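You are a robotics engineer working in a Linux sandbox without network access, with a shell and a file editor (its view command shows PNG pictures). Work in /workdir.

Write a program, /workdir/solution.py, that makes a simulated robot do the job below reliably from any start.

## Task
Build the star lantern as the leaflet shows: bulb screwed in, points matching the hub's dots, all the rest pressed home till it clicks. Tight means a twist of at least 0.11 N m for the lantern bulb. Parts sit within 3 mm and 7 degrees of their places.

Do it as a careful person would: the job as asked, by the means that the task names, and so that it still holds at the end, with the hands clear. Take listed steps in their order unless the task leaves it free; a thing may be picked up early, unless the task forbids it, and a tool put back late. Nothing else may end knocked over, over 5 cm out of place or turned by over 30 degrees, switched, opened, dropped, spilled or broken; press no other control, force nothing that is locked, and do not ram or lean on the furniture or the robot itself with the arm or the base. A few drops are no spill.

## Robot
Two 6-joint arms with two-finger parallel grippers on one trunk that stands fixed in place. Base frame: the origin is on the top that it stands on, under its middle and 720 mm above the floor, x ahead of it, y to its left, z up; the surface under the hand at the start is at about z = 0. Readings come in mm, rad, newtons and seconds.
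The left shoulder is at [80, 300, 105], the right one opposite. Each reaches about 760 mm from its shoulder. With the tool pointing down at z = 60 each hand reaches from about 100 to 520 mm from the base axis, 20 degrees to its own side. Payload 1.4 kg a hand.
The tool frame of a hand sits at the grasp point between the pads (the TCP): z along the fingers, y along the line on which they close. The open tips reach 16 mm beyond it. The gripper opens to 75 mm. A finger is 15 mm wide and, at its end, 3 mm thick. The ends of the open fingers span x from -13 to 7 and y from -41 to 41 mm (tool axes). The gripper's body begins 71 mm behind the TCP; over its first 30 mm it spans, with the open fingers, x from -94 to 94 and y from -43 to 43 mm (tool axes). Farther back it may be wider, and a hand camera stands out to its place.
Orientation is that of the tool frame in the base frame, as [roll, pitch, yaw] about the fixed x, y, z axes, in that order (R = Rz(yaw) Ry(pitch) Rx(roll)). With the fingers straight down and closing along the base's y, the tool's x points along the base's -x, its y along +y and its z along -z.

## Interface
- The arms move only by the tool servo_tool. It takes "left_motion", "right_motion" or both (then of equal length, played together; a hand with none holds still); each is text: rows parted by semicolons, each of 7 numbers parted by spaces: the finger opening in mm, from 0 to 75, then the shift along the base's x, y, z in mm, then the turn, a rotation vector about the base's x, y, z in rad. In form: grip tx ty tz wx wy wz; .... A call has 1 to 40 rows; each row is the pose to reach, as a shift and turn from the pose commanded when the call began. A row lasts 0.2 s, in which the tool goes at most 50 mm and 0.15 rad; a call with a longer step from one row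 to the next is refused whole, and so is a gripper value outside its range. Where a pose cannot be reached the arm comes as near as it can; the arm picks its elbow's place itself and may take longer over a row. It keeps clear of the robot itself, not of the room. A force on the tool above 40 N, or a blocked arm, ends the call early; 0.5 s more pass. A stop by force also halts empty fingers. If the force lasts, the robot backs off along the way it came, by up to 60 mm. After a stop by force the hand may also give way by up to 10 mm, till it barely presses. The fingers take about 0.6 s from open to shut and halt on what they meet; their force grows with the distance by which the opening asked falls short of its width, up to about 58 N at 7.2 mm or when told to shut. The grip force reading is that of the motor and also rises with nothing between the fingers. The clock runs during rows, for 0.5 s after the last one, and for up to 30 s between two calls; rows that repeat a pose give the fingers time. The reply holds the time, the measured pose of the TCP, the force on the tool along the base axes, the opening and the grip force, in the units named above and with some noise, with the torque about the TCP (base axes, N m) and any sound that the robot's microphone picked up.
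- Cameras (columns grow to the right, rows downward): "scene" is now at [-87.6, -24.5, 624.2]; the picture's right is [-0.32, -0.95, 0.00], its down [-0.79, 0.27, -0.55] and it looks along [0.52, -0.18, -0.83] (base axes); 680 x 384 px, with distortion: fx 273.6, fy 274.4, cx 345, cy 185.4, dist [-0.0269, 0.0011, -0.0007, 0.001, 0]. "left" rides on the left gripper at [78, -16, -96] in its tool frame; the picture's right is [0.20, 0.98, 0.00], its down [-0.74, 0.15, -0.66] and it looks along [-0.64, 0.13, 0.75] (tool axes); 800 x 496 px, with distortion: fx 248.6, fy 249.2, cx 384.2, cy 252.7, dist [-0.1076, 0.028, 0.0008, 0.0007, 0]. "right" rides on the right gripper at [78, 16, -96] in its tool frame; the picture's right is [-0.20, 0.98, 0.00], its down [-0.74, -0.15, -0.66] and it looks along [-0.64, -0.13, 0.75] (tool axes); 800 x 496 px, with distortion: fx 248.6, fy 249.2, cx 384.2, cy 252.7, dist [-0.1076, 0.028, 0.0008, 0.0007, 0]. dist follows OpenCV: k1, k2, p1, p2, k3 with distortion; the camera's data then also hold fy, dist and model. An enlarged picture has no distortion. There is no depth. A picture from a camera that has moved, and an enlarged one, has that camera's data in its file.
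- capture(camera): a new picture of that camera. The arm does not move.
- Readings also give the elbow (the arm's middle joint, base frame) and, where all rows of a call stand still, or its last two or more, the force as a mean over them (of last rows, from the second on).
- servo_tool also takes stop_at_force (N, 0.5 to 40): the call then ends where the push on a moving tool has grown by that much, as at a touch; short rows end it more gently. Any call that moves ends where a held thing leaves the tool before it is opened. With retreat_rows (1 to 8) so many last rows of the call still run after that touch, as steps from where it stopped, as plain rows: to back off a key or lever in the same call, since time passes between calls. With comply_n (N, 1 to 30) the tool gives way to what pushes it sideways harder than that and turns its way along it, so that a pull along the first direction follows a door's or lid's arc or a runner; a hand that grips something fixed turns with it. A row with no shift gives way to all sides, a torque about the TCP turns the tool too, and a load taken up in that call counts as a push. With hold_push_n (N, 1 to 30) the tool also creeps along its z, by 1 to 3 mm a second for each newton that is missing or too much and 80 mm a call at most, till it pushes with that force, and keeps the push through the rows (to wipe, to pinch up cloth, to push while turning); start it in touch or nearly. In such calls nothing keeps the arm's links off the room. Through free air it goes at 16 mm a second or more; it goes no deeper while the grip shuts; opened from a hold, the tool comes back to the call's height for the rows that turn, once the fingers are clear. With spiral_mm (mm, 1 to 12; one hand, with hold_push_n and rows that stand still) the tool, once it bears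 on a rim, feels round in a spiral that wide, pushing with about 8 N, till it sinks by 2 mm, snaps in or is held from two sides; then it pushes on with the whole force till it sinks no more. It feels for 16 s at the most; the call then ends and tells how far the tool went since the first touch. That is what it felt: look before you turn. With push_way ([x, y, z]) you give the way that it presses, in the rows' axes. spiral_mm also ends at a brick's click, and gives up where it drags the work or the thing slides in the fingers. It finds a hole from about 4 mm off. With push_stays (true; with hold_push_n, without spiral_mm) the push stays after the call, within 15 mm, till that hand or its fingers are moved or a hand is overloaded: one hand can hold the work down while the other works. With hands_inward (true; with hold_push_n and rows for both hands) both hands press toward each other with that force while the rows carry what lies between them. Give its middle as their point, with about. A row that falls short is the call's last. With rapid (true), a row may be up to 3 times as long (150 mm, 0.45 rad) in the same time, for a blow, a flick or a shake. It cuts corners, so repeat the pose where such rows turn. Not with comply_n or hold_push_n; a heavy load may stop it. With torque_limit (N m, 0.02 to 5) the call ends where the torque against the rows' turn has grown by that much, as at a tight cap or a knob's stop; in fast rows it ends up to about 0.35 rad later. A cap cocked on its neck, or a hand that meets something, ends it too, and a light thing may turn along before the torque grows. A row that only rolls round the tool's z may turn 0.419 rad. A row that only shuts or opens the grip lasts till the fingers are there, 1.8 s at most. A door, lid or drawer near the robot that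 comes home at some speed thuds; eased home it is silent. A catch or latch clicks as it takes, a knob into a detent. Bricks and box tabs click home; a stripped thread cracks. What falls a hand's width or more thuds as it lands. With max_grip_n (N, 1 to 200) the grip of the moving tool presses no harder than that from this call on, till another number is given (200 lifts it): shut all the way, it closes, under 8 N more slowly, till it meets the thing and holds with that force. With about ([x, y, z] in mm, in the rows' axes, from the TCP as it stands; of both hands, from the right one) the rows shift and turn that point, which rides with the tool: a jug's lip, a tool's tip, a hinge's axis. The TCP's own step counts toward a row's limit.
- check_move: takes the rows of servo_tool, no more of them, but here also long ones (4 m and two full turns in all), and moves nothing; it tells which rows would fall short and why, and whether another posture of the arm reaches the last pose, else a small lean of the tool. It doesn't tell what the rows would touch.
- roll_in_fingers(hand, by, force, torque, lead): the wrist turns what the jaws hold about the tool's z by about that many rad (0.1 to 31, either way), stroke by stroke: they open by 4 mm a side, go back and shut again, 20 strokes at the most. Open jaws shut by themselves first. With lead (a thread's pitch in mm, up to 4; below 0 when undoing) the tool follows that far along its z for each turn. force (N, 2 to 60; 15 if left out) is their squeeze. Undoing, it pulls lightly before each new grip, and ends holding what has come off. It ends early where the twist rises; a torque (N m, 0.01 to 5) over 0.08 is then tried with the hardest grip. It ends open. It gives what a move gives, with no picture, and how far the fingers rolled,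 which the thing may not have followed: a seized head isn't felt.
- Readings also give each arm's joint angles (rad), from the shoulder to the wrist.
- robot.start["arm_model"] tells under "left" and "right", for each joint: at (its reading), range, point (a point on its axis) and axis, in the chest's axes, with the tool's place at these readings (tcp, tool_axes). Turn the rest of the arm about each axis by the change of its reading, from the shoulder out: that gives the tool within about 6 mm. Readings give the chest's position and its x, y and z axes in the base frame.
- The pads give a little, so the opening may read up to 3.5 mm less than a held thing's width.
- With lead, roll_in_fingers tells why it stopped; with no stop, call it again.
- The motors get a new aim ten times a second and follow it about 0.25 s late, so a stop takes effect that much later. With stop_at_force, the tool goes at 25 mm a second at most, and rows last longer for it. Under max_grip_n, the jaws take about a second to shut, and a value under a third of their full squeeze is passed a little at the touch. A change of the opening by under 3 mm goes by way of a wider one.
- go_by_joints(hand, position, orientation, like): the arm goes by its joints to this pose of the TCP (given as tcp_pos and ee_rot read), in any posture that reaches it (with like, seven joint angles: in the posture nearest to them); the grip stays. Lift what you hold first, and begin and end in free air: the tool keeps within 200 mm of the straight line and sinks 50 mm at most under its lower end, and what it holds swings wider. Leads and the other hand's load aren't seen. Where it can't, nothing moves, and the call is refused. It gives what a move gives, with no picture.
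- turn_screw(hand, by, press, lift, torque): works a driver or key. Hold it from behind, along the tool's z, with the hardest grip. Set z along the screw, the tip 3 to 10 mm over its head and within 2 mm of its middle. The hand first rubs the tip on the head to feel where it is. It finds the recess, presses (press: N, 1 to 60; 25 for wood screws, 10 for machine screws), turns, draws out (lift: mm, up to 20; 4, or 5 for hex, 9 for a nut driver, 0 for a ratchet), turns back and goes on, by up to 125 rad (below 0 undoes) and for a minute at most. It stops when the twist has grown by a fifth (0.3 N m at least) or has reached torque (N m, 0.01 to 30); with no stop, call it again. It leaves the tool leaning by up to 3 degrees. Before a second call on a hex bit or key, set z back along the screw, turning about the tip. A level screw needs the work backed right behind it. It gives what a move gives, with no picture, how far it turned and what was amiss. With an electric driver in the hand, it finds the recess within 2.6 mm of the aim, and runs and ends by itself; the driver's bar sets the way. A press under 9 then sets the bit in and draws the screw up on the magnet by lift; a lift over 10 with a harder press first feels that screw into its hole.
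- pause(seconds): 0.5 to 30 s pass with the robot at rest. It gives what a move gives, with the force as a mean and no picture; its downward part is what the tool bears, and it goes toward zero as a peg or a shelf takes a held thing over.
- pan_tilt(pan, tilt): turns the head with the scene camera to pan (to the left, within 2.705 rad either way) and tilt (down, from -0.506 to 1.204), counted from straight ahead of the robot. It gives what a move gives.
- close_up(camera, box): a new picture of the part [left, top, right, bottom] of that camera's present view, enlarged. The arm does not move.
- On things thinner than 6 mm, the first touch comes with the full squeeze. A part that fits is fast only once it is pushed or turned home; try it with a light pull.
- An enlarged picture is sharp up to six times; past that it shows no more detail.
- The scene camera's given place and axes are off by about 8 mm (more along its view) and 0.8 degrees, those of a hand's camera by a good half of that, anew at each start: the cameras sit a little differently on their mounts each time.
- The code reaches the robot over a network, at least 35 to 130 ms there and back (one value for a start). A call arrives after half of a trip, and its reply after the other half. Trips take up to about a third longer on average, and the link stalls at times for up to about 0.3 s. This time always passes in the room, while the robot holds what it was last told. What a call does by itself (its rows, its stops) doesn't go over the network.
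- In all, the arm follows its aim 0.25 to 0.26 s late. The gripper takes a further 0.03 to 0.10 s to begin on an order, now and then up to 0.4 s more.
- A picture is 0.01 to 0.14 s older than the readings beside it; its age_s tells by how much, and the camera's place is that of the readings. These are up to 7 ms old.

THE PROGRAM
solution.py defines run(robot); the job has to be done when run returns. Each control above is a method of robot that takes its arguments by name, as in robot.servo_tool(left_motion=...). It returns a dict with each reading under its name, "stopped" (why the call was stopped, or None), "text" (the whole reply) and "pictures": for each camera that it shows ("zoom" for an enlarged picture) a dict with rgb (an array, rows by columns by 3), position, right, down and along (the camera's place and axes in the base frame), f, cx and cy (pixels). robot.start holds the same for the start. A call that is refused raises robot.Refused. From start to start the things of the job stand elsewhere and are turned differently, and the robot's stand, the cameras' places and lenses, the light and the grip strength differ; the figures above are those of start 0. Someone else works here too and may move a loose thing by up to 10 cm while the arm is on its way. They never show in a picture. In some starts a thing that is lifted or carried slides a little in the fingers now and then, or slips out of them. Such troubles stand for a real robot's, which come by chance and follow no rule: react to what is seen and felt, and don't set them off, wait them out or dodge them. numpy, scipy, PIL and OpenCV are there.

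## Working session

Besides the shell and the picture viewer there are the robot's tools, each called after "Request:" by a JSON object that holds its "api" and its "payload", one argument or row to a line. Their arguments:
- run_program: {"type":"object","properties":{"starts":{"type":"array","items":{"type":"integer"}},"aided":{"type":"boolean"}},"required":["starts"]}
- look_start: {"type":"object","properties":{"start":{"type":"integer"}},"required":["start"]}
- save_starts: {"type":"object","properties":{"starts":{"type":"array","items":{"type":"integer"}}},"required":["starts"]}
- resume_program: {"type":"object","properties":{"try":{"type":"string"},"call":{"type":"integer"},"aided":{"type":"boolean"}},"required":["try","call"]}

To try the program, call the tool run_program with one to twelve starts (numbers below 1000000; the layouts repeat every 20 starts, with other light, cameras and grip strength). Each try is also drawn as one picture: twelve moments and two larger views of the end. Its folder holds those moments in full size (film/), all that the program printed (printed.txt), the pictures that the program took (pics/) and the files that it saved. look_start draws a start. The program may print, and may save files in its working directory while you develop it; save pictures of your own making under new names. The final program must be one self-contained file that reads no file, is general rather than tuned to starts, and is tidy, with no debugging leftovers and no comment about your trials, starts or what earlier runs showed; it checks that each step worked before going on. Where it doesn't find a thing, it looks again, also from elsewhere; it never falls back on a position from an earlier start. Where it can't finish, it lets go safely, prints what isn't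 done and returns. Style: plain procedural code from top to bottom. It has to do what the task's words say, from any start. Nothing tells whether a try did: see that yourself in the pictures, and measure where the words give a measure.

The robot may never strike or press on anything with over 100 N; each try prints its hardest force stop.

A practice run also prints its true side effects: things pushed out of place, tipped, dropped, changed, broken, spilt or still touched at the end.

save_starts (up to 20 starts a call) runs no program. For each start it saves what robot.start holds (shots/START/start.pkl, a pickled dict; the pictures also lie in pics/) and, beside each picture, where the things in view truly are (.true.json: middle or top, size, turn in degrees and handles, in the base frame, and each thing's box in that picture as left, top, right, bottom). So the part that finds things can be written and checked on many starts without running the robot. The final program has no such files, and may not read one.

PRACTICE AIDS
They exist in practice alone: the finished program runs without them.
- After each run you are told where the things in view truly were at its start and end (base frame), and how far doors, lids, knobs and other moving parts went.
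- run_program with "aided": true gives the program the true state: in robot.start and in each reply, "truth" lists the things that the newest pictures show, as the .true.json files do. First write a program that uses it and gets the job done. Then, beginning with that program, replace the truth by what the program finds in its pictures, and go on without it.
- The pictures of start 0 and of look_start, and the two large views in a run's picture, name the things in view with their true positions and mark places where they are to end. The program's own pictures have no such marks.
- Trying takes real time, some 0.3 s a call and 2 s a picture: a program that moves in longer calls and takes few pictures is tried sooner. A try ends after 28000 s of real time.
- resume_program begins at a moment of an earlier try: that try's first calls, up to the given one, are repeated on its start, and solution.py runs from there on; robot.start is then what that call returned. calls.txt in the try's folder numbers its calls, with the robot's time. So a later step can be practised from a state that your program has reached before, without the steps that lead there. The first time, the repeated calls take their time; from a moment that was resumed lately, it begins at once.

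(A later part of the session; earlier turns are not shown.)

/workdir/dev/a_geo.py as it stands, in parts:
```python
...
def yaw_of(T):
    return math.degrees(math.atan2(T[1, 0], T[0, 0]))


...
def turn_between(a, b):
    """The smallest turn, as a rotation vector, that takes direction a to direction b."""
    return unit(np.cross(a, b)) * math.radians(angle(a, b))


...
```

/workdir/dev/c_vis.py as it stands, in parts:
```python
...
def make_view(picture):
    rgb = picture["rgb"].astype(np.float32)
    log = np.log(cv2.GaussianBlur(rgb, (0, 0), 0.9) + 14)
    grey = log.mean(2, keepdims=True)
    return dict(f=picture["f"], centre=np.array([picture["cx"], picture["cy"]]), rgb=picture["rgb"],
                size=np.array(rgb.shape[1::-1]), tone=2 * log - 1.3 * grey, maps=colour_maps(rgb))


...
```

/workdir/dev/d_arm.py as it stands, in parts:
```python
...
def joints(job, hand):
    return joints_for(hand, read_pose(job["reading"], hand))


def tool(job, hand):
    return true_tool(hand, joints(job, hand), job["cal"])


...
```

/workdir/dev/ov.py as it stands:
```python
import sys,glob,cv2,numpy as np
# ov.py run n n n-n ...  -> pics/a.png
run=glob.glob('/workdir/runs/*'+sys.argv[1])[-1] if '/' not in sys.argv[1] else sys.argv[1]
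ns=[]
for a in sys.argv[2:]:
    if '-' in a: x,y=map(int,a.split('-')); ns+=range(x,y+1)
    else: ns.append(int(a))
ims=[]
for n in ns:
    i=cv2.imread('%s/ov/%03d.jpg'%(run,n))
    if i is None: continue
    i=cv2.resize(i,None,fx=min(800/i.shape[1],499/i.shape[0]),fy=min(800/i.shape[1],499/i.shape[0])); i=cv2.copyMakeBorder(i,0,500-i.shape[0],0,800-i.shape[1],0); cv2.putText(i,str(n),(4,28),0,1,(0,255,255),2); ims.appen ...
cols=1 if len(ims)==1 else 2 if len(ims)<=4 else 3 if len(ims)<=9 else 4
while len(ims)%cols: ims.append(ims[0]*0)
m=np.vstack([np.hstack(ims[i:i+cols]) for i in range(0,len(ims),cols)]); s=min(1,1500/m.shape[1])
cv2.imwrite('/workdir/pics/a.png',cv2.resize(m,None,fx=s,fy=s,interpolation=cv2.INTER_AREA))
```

View /workdir/pics/a.png

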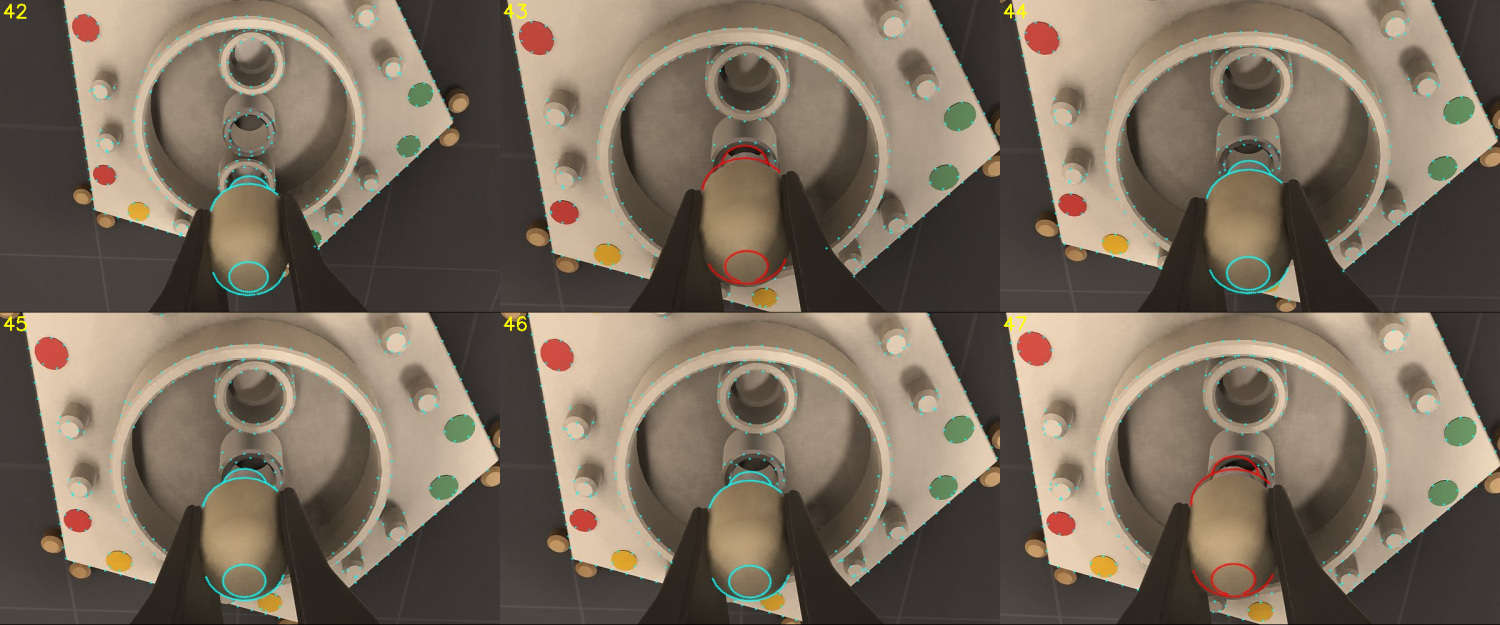

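```bash
cd /workdir/dev; cat > lv.py <<'E'
import pickle,glob,builtins
for n in 'dbg_fit dbg_reading dbg_view'.split(): setattr(builtins,n,lambda *a:None)
builtins.dbg_note=lambda *a:print('   ',*a)
from g_skills import *
from dbg import draw,sheet
np.set_printoptions(suppress=True,linewidth=200,precision=2)
def views(run):
    d=glob.glob('/workdir/runs/*'+run)[-1]; V=pickle.load(open(d+'/views.pkl','rb')); F=sorted(glob.glob(d+'/pics/*zoom*.png'),key=lambda f:int(f.split('/')[-1].split('_')[0]))
    for v,f in zip(V,F): v['file']=f
    if len(F)!=len(V): print('pics',len(F),'views',len(V))
    return {v['n']:v for v in V}
def load(v):
    rgb=cv2.imread(v['file'])[...,::-1].copy()
    return pickle.loads(v['state']),dict(v,**make_view(dict(rgb=rgb,f=v['f'],cx=v['centre'][0],cy=v['centre'][1])))
E
python3 - <<'E'
from lv import *
for run,ns in (('010_start18',(66,67,74,75,80,81)),('010_start4',(46,47))):
  V=views(run)
  for n in ns:
    job=pickle.loads(V[n]['state']); r=job['reading']; T=tool(job,'right')
    print(n,joints(job,'right')*1000,T[:3,3],np.degrees(turn_between([0,0,-1],T[:3,2])),r['right_ft_force'],r['right_moment'],round(yaw_of(T)))
E
cd ..; python3 dev/ov.py 010_start18 67 68 72-75 81 82 83
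```

```text
66 [ 180.94  218.08 1843.74 1085.53 1614.01  132.47] [ 340.03 -246.69   63.65] [-1.13 -2.79 -0.  ] [4.3, 0.0, 0.7] [0.08, 0.06, 0.02] -178
67 [ 158.25  239.43 1864.41 1044.59 1586.72  112.67] [ 343.02 -249.05   52.35] [ 0.34 -2.46  0.  ] [3.0, 2.6, 12.5] [-0.14, 0.12, 0.05] -179
74 [ -31.72   87.91 2015.96 1082.83 1580.42 1513.25] [ 342.2  -264.07   60.16] [ 0.3  -0.36  0.  ] [5.3, -0.3, -0.3] [0.02, 0.03, 0.06] 90
75 [ -81.44   34.53 2113.48  965.45 1507.51 1467.08] [ 342.25 -266.16   54.28] [ 4.11 -4.83  0.  ] [2.8, 0.7, 10.7] [0.0, 0.01, 0.03] 90
80 [ -45.83   86.98 2017.06 1083.52 1566.96 1501.52] [ 341.8  -265.81   60.75] [ 1.07 -0.36  0.  ] [6.6, -0.9, 1.5] [0.02, 0.12, 0.05] 90
81 [ -94.19   78.01 2070.37 1007.55 1493.02 1433.7 ] [ 342.94 -267.58   54.09] [ 5.1  -2.57  0.  ] [1.5, -0.4, 12.2] [0.08, -0.04, 0.03] 91
46 [ 838.06  465.36 1500.1  1145.86 1532.09 -979.86] [333.28 -52.3   61.03] [ 0.66 -0.2   0.  ] [-2.0, -2.8, 0.8] [0.05, 0.03, 0.01] -76
47 [ 841.05  475.93 1509.82 1124.37 1552.32 -972.  ] [335.99 -52.39  55.42] [-0.06 -1.11 -0.  ] [-2.3, 1.4, 13.6] [-0.08, -0.02, 0.06] -76
```

View /workdir/pics/a.png

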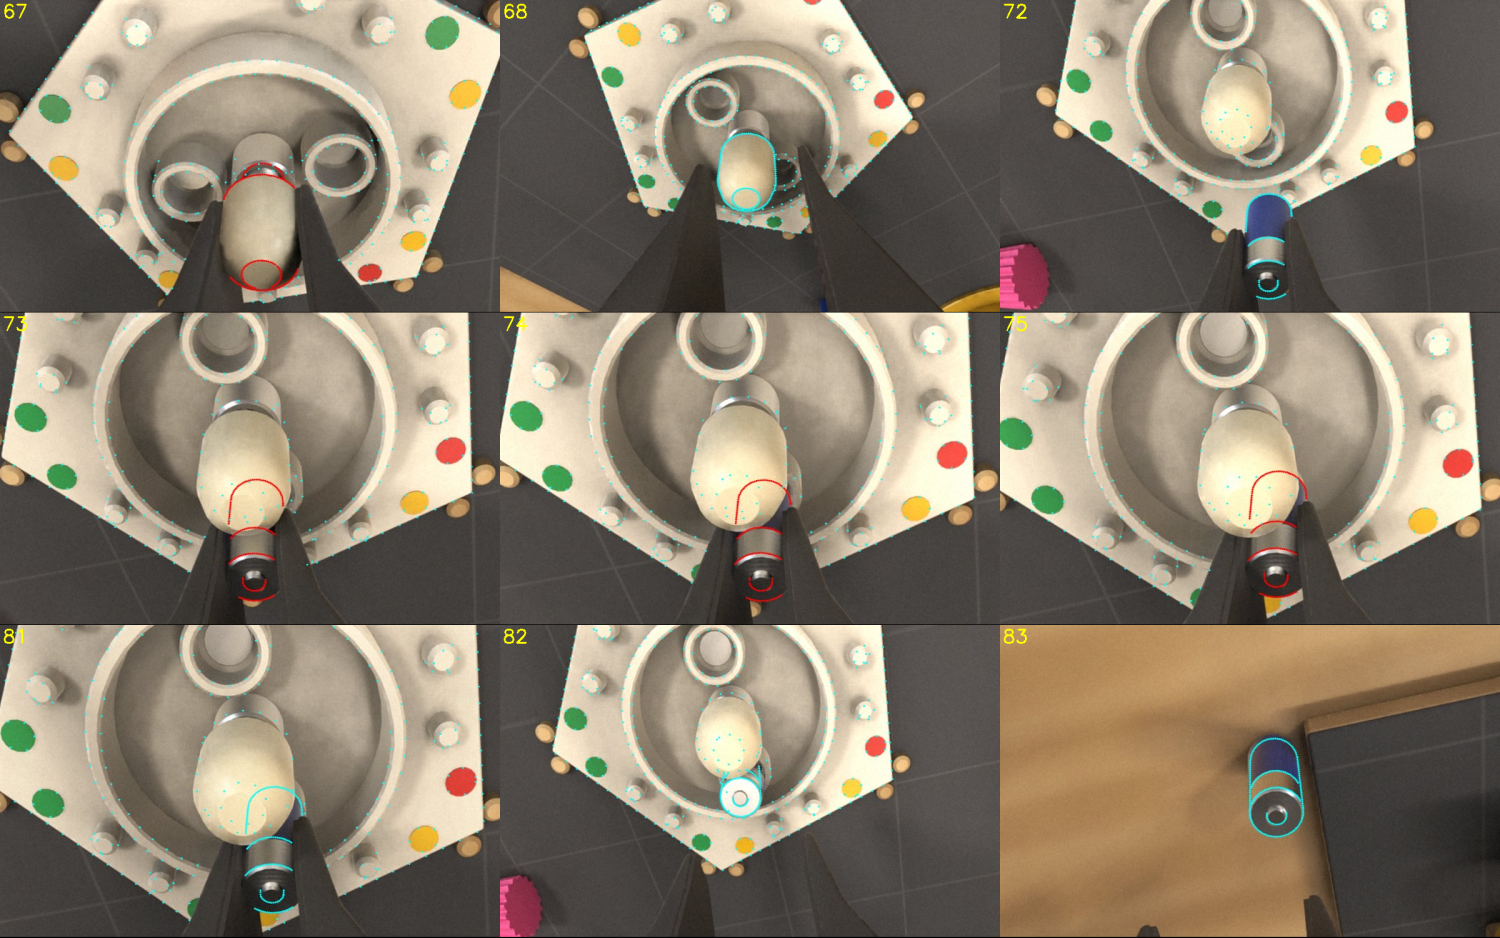

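```bash
cd /workdir/runs; sed -n '/^\[166 243s p82\] PLAN/,/^\[177/p' 010_start18/log.txt | cut -c1-200 | grep -v "TEXT"; sed -n '/PLAN/,$p' 010_start10/log.txt | cut -c1-200 | head -12;  cd ..; python3 dev/ov.py 010_start18 83-88; cp pics/a.png pics/b.png; python3 dev/ov.py 010_start10 63-66 84 86
```

```text
[166 243s p82] PLAN battery right (12, 0, 0) 0 1.6 True [ 341. -230.   14.]
[168 247s p83] recognise battery score 0.34 0.33 quality 0.54 [ 194.9 -638.    15.5]
[177 256s p88] recognise battery score 0.61 0.63 quality 0.62 [ 192.9 -644.    14.6]
[128 142s p83] PLAN bulb right (18, 0, 0) 0 0.1 True [ 277. -102.   18.]
[130 145s p84] recognise bulb score 0.74 0.76 quality 0.25 [ 264.3 -496.7    9.4]
[132 145s p86] recognise bulb score 0.75 0.72 quality 0.24 [ 263.3 -492.3   12.9]
[133 145s p87] recognise bulb score 0.56 0.53 quality 0.25 [ 424.9 -240.2   18.9]
[134 145s p88] recognise bulb score 0.49 0.47 quality 0.30 [ 417.4 -393.9   26.2]
[135 145s p89] recognise bulb score 0.53 0.54 quality 0.18 [ 423.8 -240.3   18.1]
[139 151s p91] recognise bulb score 0.50 0.51 quality 0.33 [ 313.2 -681.8    9.3]
[140 151s p92] recognise bulb score 0.52 0.53 quality 0.32 [ 457.2 -207.1    9.7]
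[141 151s p93] recognise bulb score 0.39 0.37 quality 0.16 [ 101.4 -441.4    9. ]
[142 151s p94] recognise bulb score 0.46 0.46 quality 0.32 [ 452. -613.    9.]
[145 154s p96] recognise bulb score 0.32 0.32 quality 0.11 [597.7 519.6   9.1]
[146 154s p97] recognise bulb score 0.33 0.32 quality 0.11 [473.7 522.1   9.1]
```

View /workdir/pics/b.png

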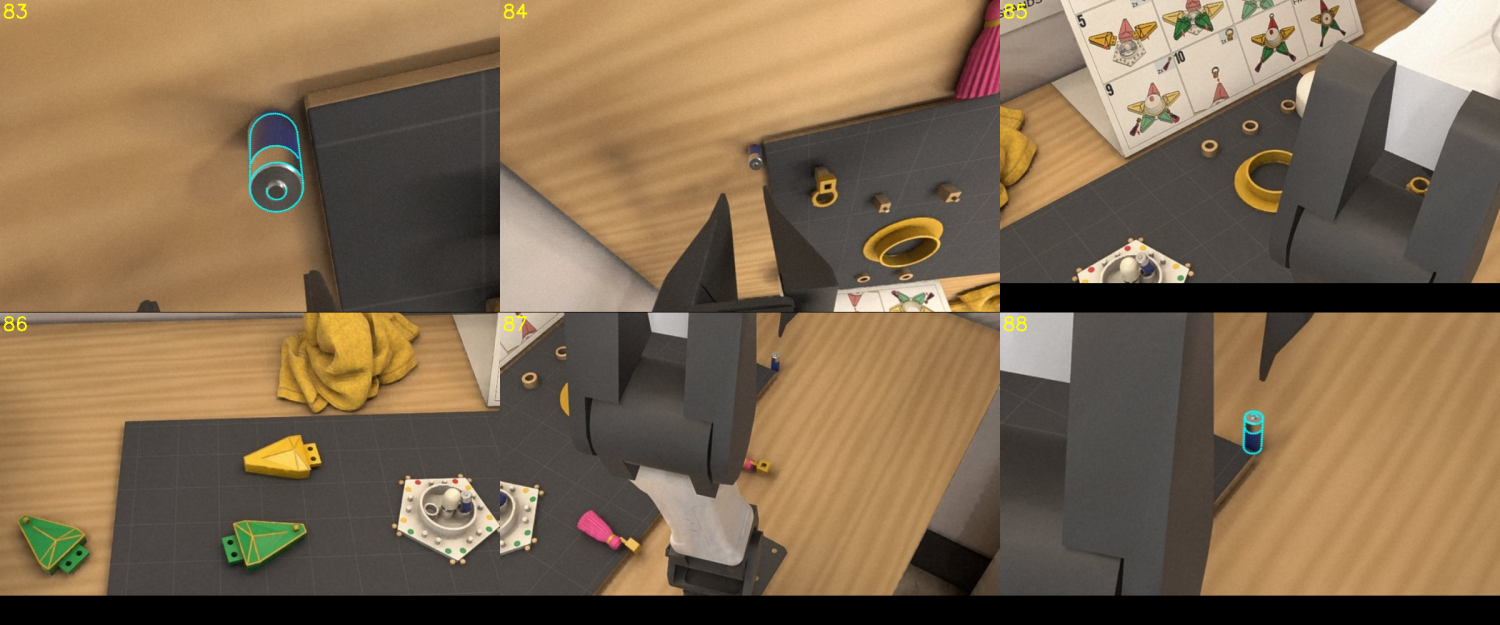

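View /workdir/pics/a.png

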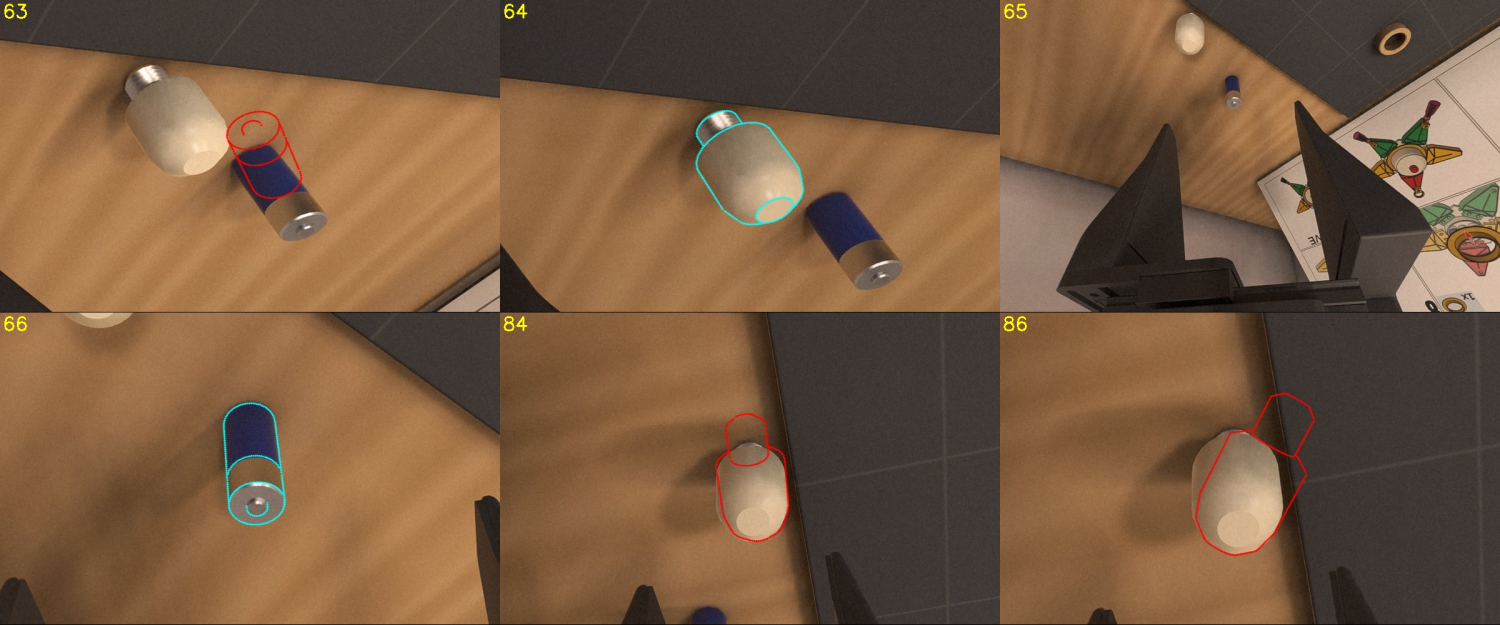

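```bash
cd /workdir; ls; ls dev runs; wc -l dev/*.py; cat dev/build.py; cat dev/hooks.py; cat dev/x1.py
```

```text
dev
pics
runs
shots
solution.py
start0
dev:
T_hanging loop.pkl
T_lantern bulb.pkl
T_lantern dome.pkl
T_locking ring.pkl
T_red star point.pkl
T_short battery.pkl
T_tassel.pkl
T_yellow star point.pkl
a_geo.py
ana_fric.py
b_kit.py
build.py
c_vis.py
d_arm.py
dbg.py
e1.py
e2.py
e3.py
e4.py
e5.py
e_find.py
f_plan.py
fit_arm.py
fit_fing.py
fit_hub.py
fit_parts.py
g_skills.py
h_main.py
hooks.py
hubfit.pkl
lv.py
mont.py
ov.py
shapes.py
t_find.py
t_maps.py
t_ortho.py
t_plan.py
truth.py
x1.py
xlib.py

runs:
002_start1
003_start1
004_start1
005_start0
005_start2
005_start4
006_start4
007_start0
007_start2
007_start8
008_start12
009_start18
009_start2
009_start4
010_start10
010_start18
010_start4
   141 dev/a_geo.py
    34 dev/ana_fric.py
   136 dev/b_kit.py
    14 dev/build.py
   184 dev/c_vis.py
   265 dev/d_arm.py
    54 dev/dbg.py
    21 dev/e1.py
    44 dev/e2.py
    28 dev/e3.py
    22 dev/e4.py
    17 dev/e5.py
   188 dev/e_find.py
   233 dev/f_plan.py
    20 dev/fit_arm.py
    23 dev/fit_fing.py
     9 dev/fit_hub.py
    19 dev/fit_parts.py
   371 dev/g_skills.py
    63 dev/h_main.py
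    63 dev/hooks.py
    14 dev/lv.py
    10 dev/mont.py
    16 dev/ov.py
    56 dev/shapes.py
    22 dev/t_find.py
    10 dev/t_maps.py
    27 dev/t_ortho.py
    27 dev/t_plan.py
     7 dev/truth.py
     6 dev/x1.py
    60 dev/xlib.py
  2204 total
import sys,re
# build.py final | build.py dev [extra.py]
src=''
for f in 'a_geo b_kit c_vis d_arm e_find f_plan g_skills h_main'.split():
    t=open('/workdir/dev/%s.py'%f).read()
    t=re.sub(r'^from [a-h]_\w+ import \*\n','',t,flags=re.M)
    src+=t.strip('\n')+'\n\n\n'
if sys.argv[1]=='final':
    src=re.sub(r'^ *dbg_\w+\(.*\n','',src,flags=re.M)
else:
    src+=open('/workdir/dev/hooks.py').read()
    for f in sys.argv[2:]: src+='\n'+open(f).read()
open('/workdir/solution.py','w').write(src.rstrip('\n')+'\n')
compile(src,'solution.py','exec')
import os, pickle, time, traceback
np.set_printoptions(suppress=True, linewidth=200)
DBG = dict(n=0, calls=0, view=None, im=None, t0=time.time(), views=[], job=None, truth=None)
STD = ("time", "left_", "right_", "left joints allow", "right joints allow", "chest", "head pan", "truth")
def dbg_note(*a):
    job = DBG["job"]
    with open("log.txt", "a") as f:
        print("[%d %.0fs p%d]" % (DBG["calls"], job["reading"]["time"] if job else 0, DBG["n"]), *a, file=f)
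def dbg_reading(job, reading):
    DBG["job"] = job
    extra = [l for l in reading["text"].splitlines() if l.strip() and not l.startswith(STD)]
    if extra or reading["stopped"]:
        dbg_note("TEXT", reading["stopped"], " | ".join(extra)[:600], reading["left_ft_force"], reading["right_ft_force"])
def dbg_flush():
    if DBG["im"] is not None:
        os.makedirs("ov", exist_ok=True)
        im = DBG["im"]
        if DBG["last"] is not None:
            for mesh, T, covers, q in DBG["last"].values():
                L = outline(DBG["view"], mesh, T, covers, count=300)
                for u in pixels(DBG["view"], apply(T, L["spots"])):
                    cv2.circle(im, tuple(int(round(v * 8)) for v in u), 8, (255, 255, 0) if q > .4 else (0, 0, 255), -1, cv2.LINE_AA, 3)
        cv2.imwrite("ov/%03d.jpg" % DBG["n"], im, [cv2.IMWRITE_JPEG_QUALITY, 85])
        DBG["im"] = None
def dbg_view(job, view, picture):
    dbg_flush()
    DBG.update(job=job, n=DBG["n"] + 1, view=view, im=view["rgb"][..., ::-1].copy(), last={})
    DBG["views"].append(dict({k: v for k, v in view.items() if k not in ("rgb", "tone", "maps")}, n=DBG["n"], calls=DBG["calls"], truth=DBG["truth"], state=pickle.dumps(dbg_state(job))))
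def dbg_state(job):
    return {k: ({a: b for a, b in v.items() if a not in ("pictures", "arm_model", "truth")} if k == "reading" else v) for k, v in job.items() if k != "robot"}
def dbg_fit(view, mesh, T, covers, quality):
    if view is DBG["view"]:
        key = len(mesh["points"])
        if key not in DBG["last"] or DBG["last"][key][3] < quality:
            DBG["last"][key] = mesh, T, [(m, inv(view["pose"]) @ U) for m, U in covers], quality
def dbg_save():
    pickle.dump(DBG["views"], open("views.pkl", "wb"))
def dbg_checkpoint(job, tag):
    dbg_note("CHECKPOINT", tag, "real %.0f" % (time.time() - DBG["t0"]))
    pickle.dump(dict(dbg_state(job), lens={c: dict(p, rgb=np.zeros(p["rgb"].shape[:2] + (0,), np.uint8)) for c, p in job["robot"].start["pictures"].items()}), open("state_%d.pkl" % DBG["calls"], "wb"))
    dbg_save()
class Counting:
    def __init__(s, robot):
        s._r = robot; s.start = robot.start; s.Refused = robot.Refused
    def __getattr__(s, name):
        def call(**k):
            DBG["calls"] += 1
            r = getattr(s._r, name)(**k)
            if "truth" in r: DBG["truth"] = r["truth"]
            return r
        return call
_fit_step = fit_step
def fit_step(job, kind, seat):
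    dbg_checkpoint(job, kind)
    return _fit_step(job, kind, seat)
_run = run
def run(robot):
    try:
        robot = Counting(robot)
        (dev_run if "dev_run" in globals() else _run)(robot)
    except Exception:
        dbg_note(traceback.format_exc()); print(traceback.format_exc()[-600:])
    dbg_flush(); dbg_save(); dbg_note("END real %.0f" % (time.time() - DBG["t0"]))
def dev_run(robot):
    job = begin(robot); DBG["job"] = job
    print(prepare(job), len(job["parts"]))
    for p in job["parts"]: dbg_note(p["kind"], middle_of(p["kind"], p["pose"]).round(), round(yaw_of(p["pose"])), round(angle(p["pose"][:3, 2], [0, 0, 1])))
    for kind, seat in STEPS[:4]:
        if not fit_step(job, kind, seat): print("failed", kind); break
```

```bash
cd /workdir; cat dev/a_geo.py dev/b_kit.py
```

```text
import functools
import math

import cv2
import numpy as np
from scipy.spatial.transform import Rotation

cv2.setNumThreads(1)


# ---------------------------------------------------------------- frames (4 x 4, mm and rad)

def frame(place=(0, 0, 0), turn=(0, 0, 0)):
    T = np.eye(4)
    T[:3, :3] = Rotation.from_rotvec(np.array(turn, float)).as_matrix()
    T[:3, 3] = place
    return T


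def shift(x=0.0, y=0.0, z=0.0):
    T = np.eye(4)
    T[:3, 3] = x, y, z
    return T


def spin(axis, degrees):
    i, j = {"x": (1, 2), "y": (2, 0), "z": (0, 1)}[axis]
    c, s = math.cos(math.radians(degrees)), math.sin(math.radians(degrees))
    T = np.eye(4)
    T[i, i], T[i, j], T[j, i], T[j, j] = c, -s, s, c
    return T


def inv(T):
    U = np.eye(4)
    U[:3, :3] = T[:3, :3].T
    U[:3, 3] = -T[:3, :3].T @ T[:3, 3]
    return U


def apply(T, points):
    return np.asarray(points, float) @ T[:3, :3].T + T[:3, 3]


def turn_of(T):
    return Rotation.from_matrix(T[:3, :3]).as_rotvec()


def norm(v):
    return float(np.linalg.norm(v))


def unit(v):
    return v / (np.linalg.norm(v, axis=-1, keepdims=True) + 1e-12)


def angle(a, b):
    return math.degrees(math.acos(np.clip(unit(np.asarray(a, float)) @ unit(np.asarray(b, float)), -1, 1)))


def yaw_of(T):
    return math.degrees(math.atan2(T[1, 0], T[0, 0]))


def wrap(degrees, period=360.0):
    return (degrees + period / 2) % period - period / 2


def turn_between(a, b):
    """The smallest turn, as a rotation vector, that takes direction a to direction b."""
    return unit(np.cross(a, b)) * math.radians(angle(a, b))


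def turned(T, turn, about):
    return frame(about, turn) @ shift(*-np.asarray(about, float)) @ T


# ---------------------------------------------------------------- meshes

ANY, WHITE, GOLD, RED, GREEN, PINK, BLUE, DARK, METAL, WOOD = range(10)


def loft(rings, colours, sharp=None):
    """Quads between rings of equal length. The rings run anticlockwise about the way in which the outer skin goes."""
    rings = np.array(rings, float)
    m, n = rings.shape[:2]
    index = np.arange(m * n).reshape(m, n)
    ahead = np.roll(index, -1, 1)
    quads = np.stack([index[:-1], ahead[:-1], ahead[1:], index[1:]], -1).reshape(-1, 4)
    face = np.arange((m - 1) * n).reshape(m - 1, n)
    across = np.stack([index[1:-1], ahead[1:-1], face[1:], face[:-1]], -1).reshape(-1, 4)
    along = np.stack([index[1:], index[:-1], face, np.roll(face, 1, 1)], -1).reshape(-1, 4)
    creases = np.isin(np.repeat(np.arange(1, m - 1), n), range(m) if sharp is None else sharp)
    return dict(points=rings.reshape(-1, 3), quads=quads, colour=np.repeat(np.broadcast_to(colours, m - 1), n),
                edges=np.vstack([across, along]), crease=np.r_[creases, np.full(len(along), n <= 6)])


def lathe(profile, colours, sharp=None, n=24, at=np.eye(4)):
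    a = np.arange(n) * 2 * np.pi / n
    return loft([apply(at, np.c_[r * np.cos(a), r * np.sin(a), np.full(n, z)]) for r, z in profile], colours, sharp)


def level(outline, z):
    return np.c_[outline, np.full(len(outline), z)]


def prism(outline, low, high, colour, sharp=None):
    middle = np.broadcast_to(np.mean(outline, 0), np.shape(outline))
    return loft([level(middle, low), level(outline, low), level(outline, high), level(middle, high)], colour, sharp)


def oblong(x0, x1, half):
    return np.array([[x0, -half], [x1, -half], [x1, half], [x0, half]], float)


def disc(x, y, z, r, colour, around):
    return lathe([(r + 0.3, z + 0.02), (r, z + 0.03), (0, z + 0.04)], [around, colour], n=12, at=shift(x, y))


def wire(a, b, r, colour):
    a, b = np.array(a, float), np.array(b, float)
    at = frame(a, turn_between([0, 0, 1], b - a))
    return lathe([(r, 0), (r, norm(b - a))], colour, n=8, at=at)


def moved(mesh, T):
    return dict(mesh, points=apply(T, mesh["points"]))


def join(*pieces):
    points, quads, edges, p, q = [], [], [], 0, 0
    for piece in pieces:
        points.append(piece["points"])
        quads.append(piece["quads"] + p)
        edges.append(piece["edges"] + [p, p, q, q])
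        p, q = p + len(piece["points"]), q + len(piece["quads"])
    return dict(points=np.vstack(points), quads=np.vstack(quads), edges=np.vstack(edges),
                colour=np.concatenate([piece["colour"] for piece in pieces]),
                crease=np.concatenate([piece["crease"] for piece in pieces]))


from a_geo import *
# ---------------------------------------------------------------- the kit
# The hub's frame lies under its middle on the board, x toward the red side. A point's frame lies under the middle of
# its broad end, x toward its tip. A tassel's and the loop's lie under the square hole, x away from the star.

BOARD_TOP = 9.0
FAR_WALL, SIDE_WALL = 372.0, 640.0
LEAFLET, SHIRT = (174.0, -524.0, -98.0), (178.0, -30.0, 175.0)  # behind the board: near edge, right end, left end
SIDE_COLOURS = (RED, GOLD, GREEN, GREEN, GOLD)


def hub_mesh():
    corners = np.radians(36 + 72 * np.arange(5))
    pieces = [prism(61.8 * np.c_[np.cos(corners), np.sin(corners)], 0.7, 5, WHITE),
              lathe([(32, 5), (32, 19.6), (29, 19.6), (29, 5)], WHITE, n=32),
              lathe([(7, 5), (7, 18.3), (5.7, 18.3), (5.7, 5)], METAL, n=16)]
    for s in (-1, 1):
        pieces.append(lathe([(8.7, 5), (8.7, 14.9), (6.3, 14.9), (6.3, 5)], WHITE, n=20, at=shift(y=18.5 * s)))
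        for k, colour in enumerate(SIDE_COLOURS):
            pieces.append(moved(disc(45, 22.5 * s, 5.3, 3.55, colour, WHITE), spin("z", 72 * k)))
            pieces.append(lathe([(3, 5), (3, 11.9), (2, 12.8), (0, 12.8)], WHITE, [2], 10, spin("z", 72 * k) @ shift(41.5, 8 * s)))
    return join(*pieces)


def point_mesh(colour):
    rim = np.array([[0, -27], [14, -27], [74, -5], [74, 5], [14, 27], [0, 27]], float)
    apex, ridge = [14, 0, 25], [54, 0, 16]
    roof = loft([level(np.array([rim[0], rim[1], ridge[:2], rim[4], rim[5]]), 15.5), np.tile([14, 0, 24.5], (5, 1))], colour)
    roof["crease"][:] = False
    pieces = [prism(rim, 0.2, 15.5, colour, [1]), prism(oblong(-17.3, 0, 16), 5.3, 10.8, colour), roof]
    pieces += [disc(-9.3, y, 10.8, 3.3, DARK, colour) for y in (-8, 8)]
    pieces += [wire([*rim[k], 15.6], [*rim[k - 1], 15.6], 1, GOLD) for k in range(6)]
    pieces += [wire([*rim[k], 15.6], apex, 1, GOLD) for k in (0, 1, 4, 5)] + [wire(apex, ridge, 1, GOLD)]
    if colour != GOLD:
        pieces.append(prism(oblong(61.45, 66.55, 2.55), 15.5, 21.9, GOLD, [2]))
    return join(*pieces)


def eye_mesh():
    outer, inner = oblong(-6.85, 6.85, 6.85), oblong(-2.8, 2.8, 2.8)
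    between = (outer + inner) / 2
    return loft([level(between, 0.4), level(outer, 0.4), level(outer, 9.5), level(inner, 9.5), level(inner, 0.4),
                 level(between, 0.4)], GOLD)


TASSEL_AXIS = shift(z=-4.3) @ spin("y", 90)


def tassel_mesh():
    body = [(0, 14), (4, 14), (6.9, 16), (6.9, 23.3), (6.2, 23.3), (6.2, 26.8), (6, 26.8), (9.8, 37.9), (12.4, 65), (0, 65)]
    return join(eye_mesh(), prism(oblong(6.85, 17.8, 1.85), 1.2, 4.2, GOLD, []),
                lathe(body, [PINK] * 3 + [GOLD] * 3 + [PINK] * 3, [3, 6, 8], 16, TASSEL_AXIS))


def loop_mesh():
    hoop = [(10, 0.8), (12.1, 0.8), (12.1, 3.7), (8.4, 3.7), (8.4, 0.8), (10, 0.8)]
    return join(eye_mesh(), lathe(hoop, GOLD, at=shift(17.5)))


def finger_mesh(gap):
    """Both fingers in the tool's frame, up to where they meet the gripper's body."""
    pieces = []
    for s in (1, -1):
        rings = []
        for z, back, front, thick, inset in ((-58, -75, 8.5, 27, 3), (-40, -51, 8.4, 16.9, 1.6), (-12, -26.5, 7.6, 6.3, 0),
                                             (15, -6.2, 7, 2.2, 0), (16, -4.2, 5, 1.9, 0)):
            y = gap / 2 + inset
            section = np.array([[back, y], [front, y], [front, gap / 2 + thick], [back, y + 1.5]]) * [1, s]
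            rings.append(level(section[::s], z))
        pieces.append(loft(rings + [np.tile(rings[-1].mean(0), (4, 1))], DARK))
        pieces[-1]["crease"][:] = False
    return join(*pieces)


def board_mesh():
    """The board with the pins round the hub, its cups and its posts, in the hub's frame."""
    pieces = [prism(oblong(-158, 162, 380), -BOARD_TOP, 0, DARK)]
    for k in range(5):
        pieces += [lathe([(3.1, 0), (3.1, 4.8), (0, 4.8)], WOOD, n=8, at=spin("z", 72 * k) @ shift(53.5, y)) for y in (-32, 32)]
    pieces += [lathe([(10, 0), (10, high), (0, high)], WOOD, n=12, at=shift(110, y)) for y, high in ((-190, 12), (-255, 8), (-320, 8))]
    pieces += [moved(prism(oblong(-6, 6, 6), 0, 19, WOOD), shift(-70, y)) for y in (-200, -265)]
    pieces.append(moved(prism(oblong(-17, 17, 6), 0, 15, WOOD), shift(-107, -330)))
    return join(*pieces)


HUB, BOARD = hub_mesh(), board_mesh()
MESH = {
    "hub": HUB,
    "bulb": lathe([(0, 0), (2.9, 0), (5, 1.7), (5, 10), (6, 10), (9, 12), (9, 26), (7.5, 31), (4, 34), (0, 34)],
                  [METAL] * 3 + [WHITE] * 6, [3, 8]),
    "battery": lathe([(0, 0.4), (6, 0.4), (6, 19.3), (6, 28), (2.2, 28), (2.2, 29.4), (0, 29.4)], [BLUE] * 2 + [METAL] * 4, [2, 3]),
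    "red point": point_mesh(RED),
    "yellow point": point_mesh(GOLD),
    "green point": point_mesh(GREEN),
    "ring": lathe([(40, 0.6), (49.2, 0.6), (49.2, 2.4), (35.6, 2.4), (35.6, 19.4), (32.2, 19.4), (32.2, 0.6), (40, 0.6)],
                  GOLD, [2, 4, 5], 32),
    "dome": join(lathe([(0, 0), (39, 0), (39, 27.2), (36.9, 33.6), (27, 40), (16, 44), (0, 45)], WHITE, [], 32),
                 lathe([(8.7, 43), (8.7, 55.4), (4.7, 59.5), (0, 59.5)], RED, [], 16)),
    "tassel": tassel_mesh(),
    "loop": loop_mesh(),
}
MIDDLE = {kind: (mesh["points"].min(0) + mesh["points"].max(0)) / 2 for kind, mesh in MESH.items()}
RADIUS = {kind: np.linalg.norm(mesh["points"] - MIDDLE[kind], axis=1).max() for kind, mesh in MESH.items()}
ROUND = ("bulb", "battery", "ring", "dome")


def point_seat(side):
    return spin("z", 72 * side) @ shift(50.8)


# The leaflet's steps in their order, each with its seat in the hub's frame.
STEPS = [("bulb", shift(z=9)), ("battery", shift(0, -18.5, 5)), ("battery", shift(0, 18.5, 5)),
         ("red point", point_seat(0)), ("yellow point", point_seat(1)), ("yellow point", point_seat(4)),
         ("green point", point_seat(2)), ("green point", point_seat(3)), ("ring", shift(z=11)), ("dome", shift(z=14)),
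         ("tassel", point_seat(2) @ shift(64, 0, 16)), ("tassel", point_seat(3) @ shift(64, 0, 16)),
         ("loop", point_seat(0) @ shift(64, 0, 16))]


def resting(kind, attitude):
    """The pose of a part that lies so turned on the level z = 0, with its middle over the origin."""
    x, y, _ = apply(attitude, MIDDLE[kind])
    return shift(-x, -y, -apply(attitude, MESH[kind]["points"])[:, 2].min()) @ attitude


def ways_to_lie(kind):
    """The poses in which a part may be found, every 20 degrees round."""
    if kind == "tassel":
        attitudes = [spin("y", 8) @ spin("x", roll) for roll in (0, 70, -70, 180)]
    elif kind in ("bulb", "battery"):
        attitudes = [np.eye(4), spin("y", 90)]
    else:
        attitudes = [np.eye(4)]
    return [resting(kind, spin("z", yaw) @ attitude) for attitude in attitudes
            for yaw in (range(0, 360, 20) if kind not in ROUND or attitude[2, 2] < 0.5 else [0])]
```

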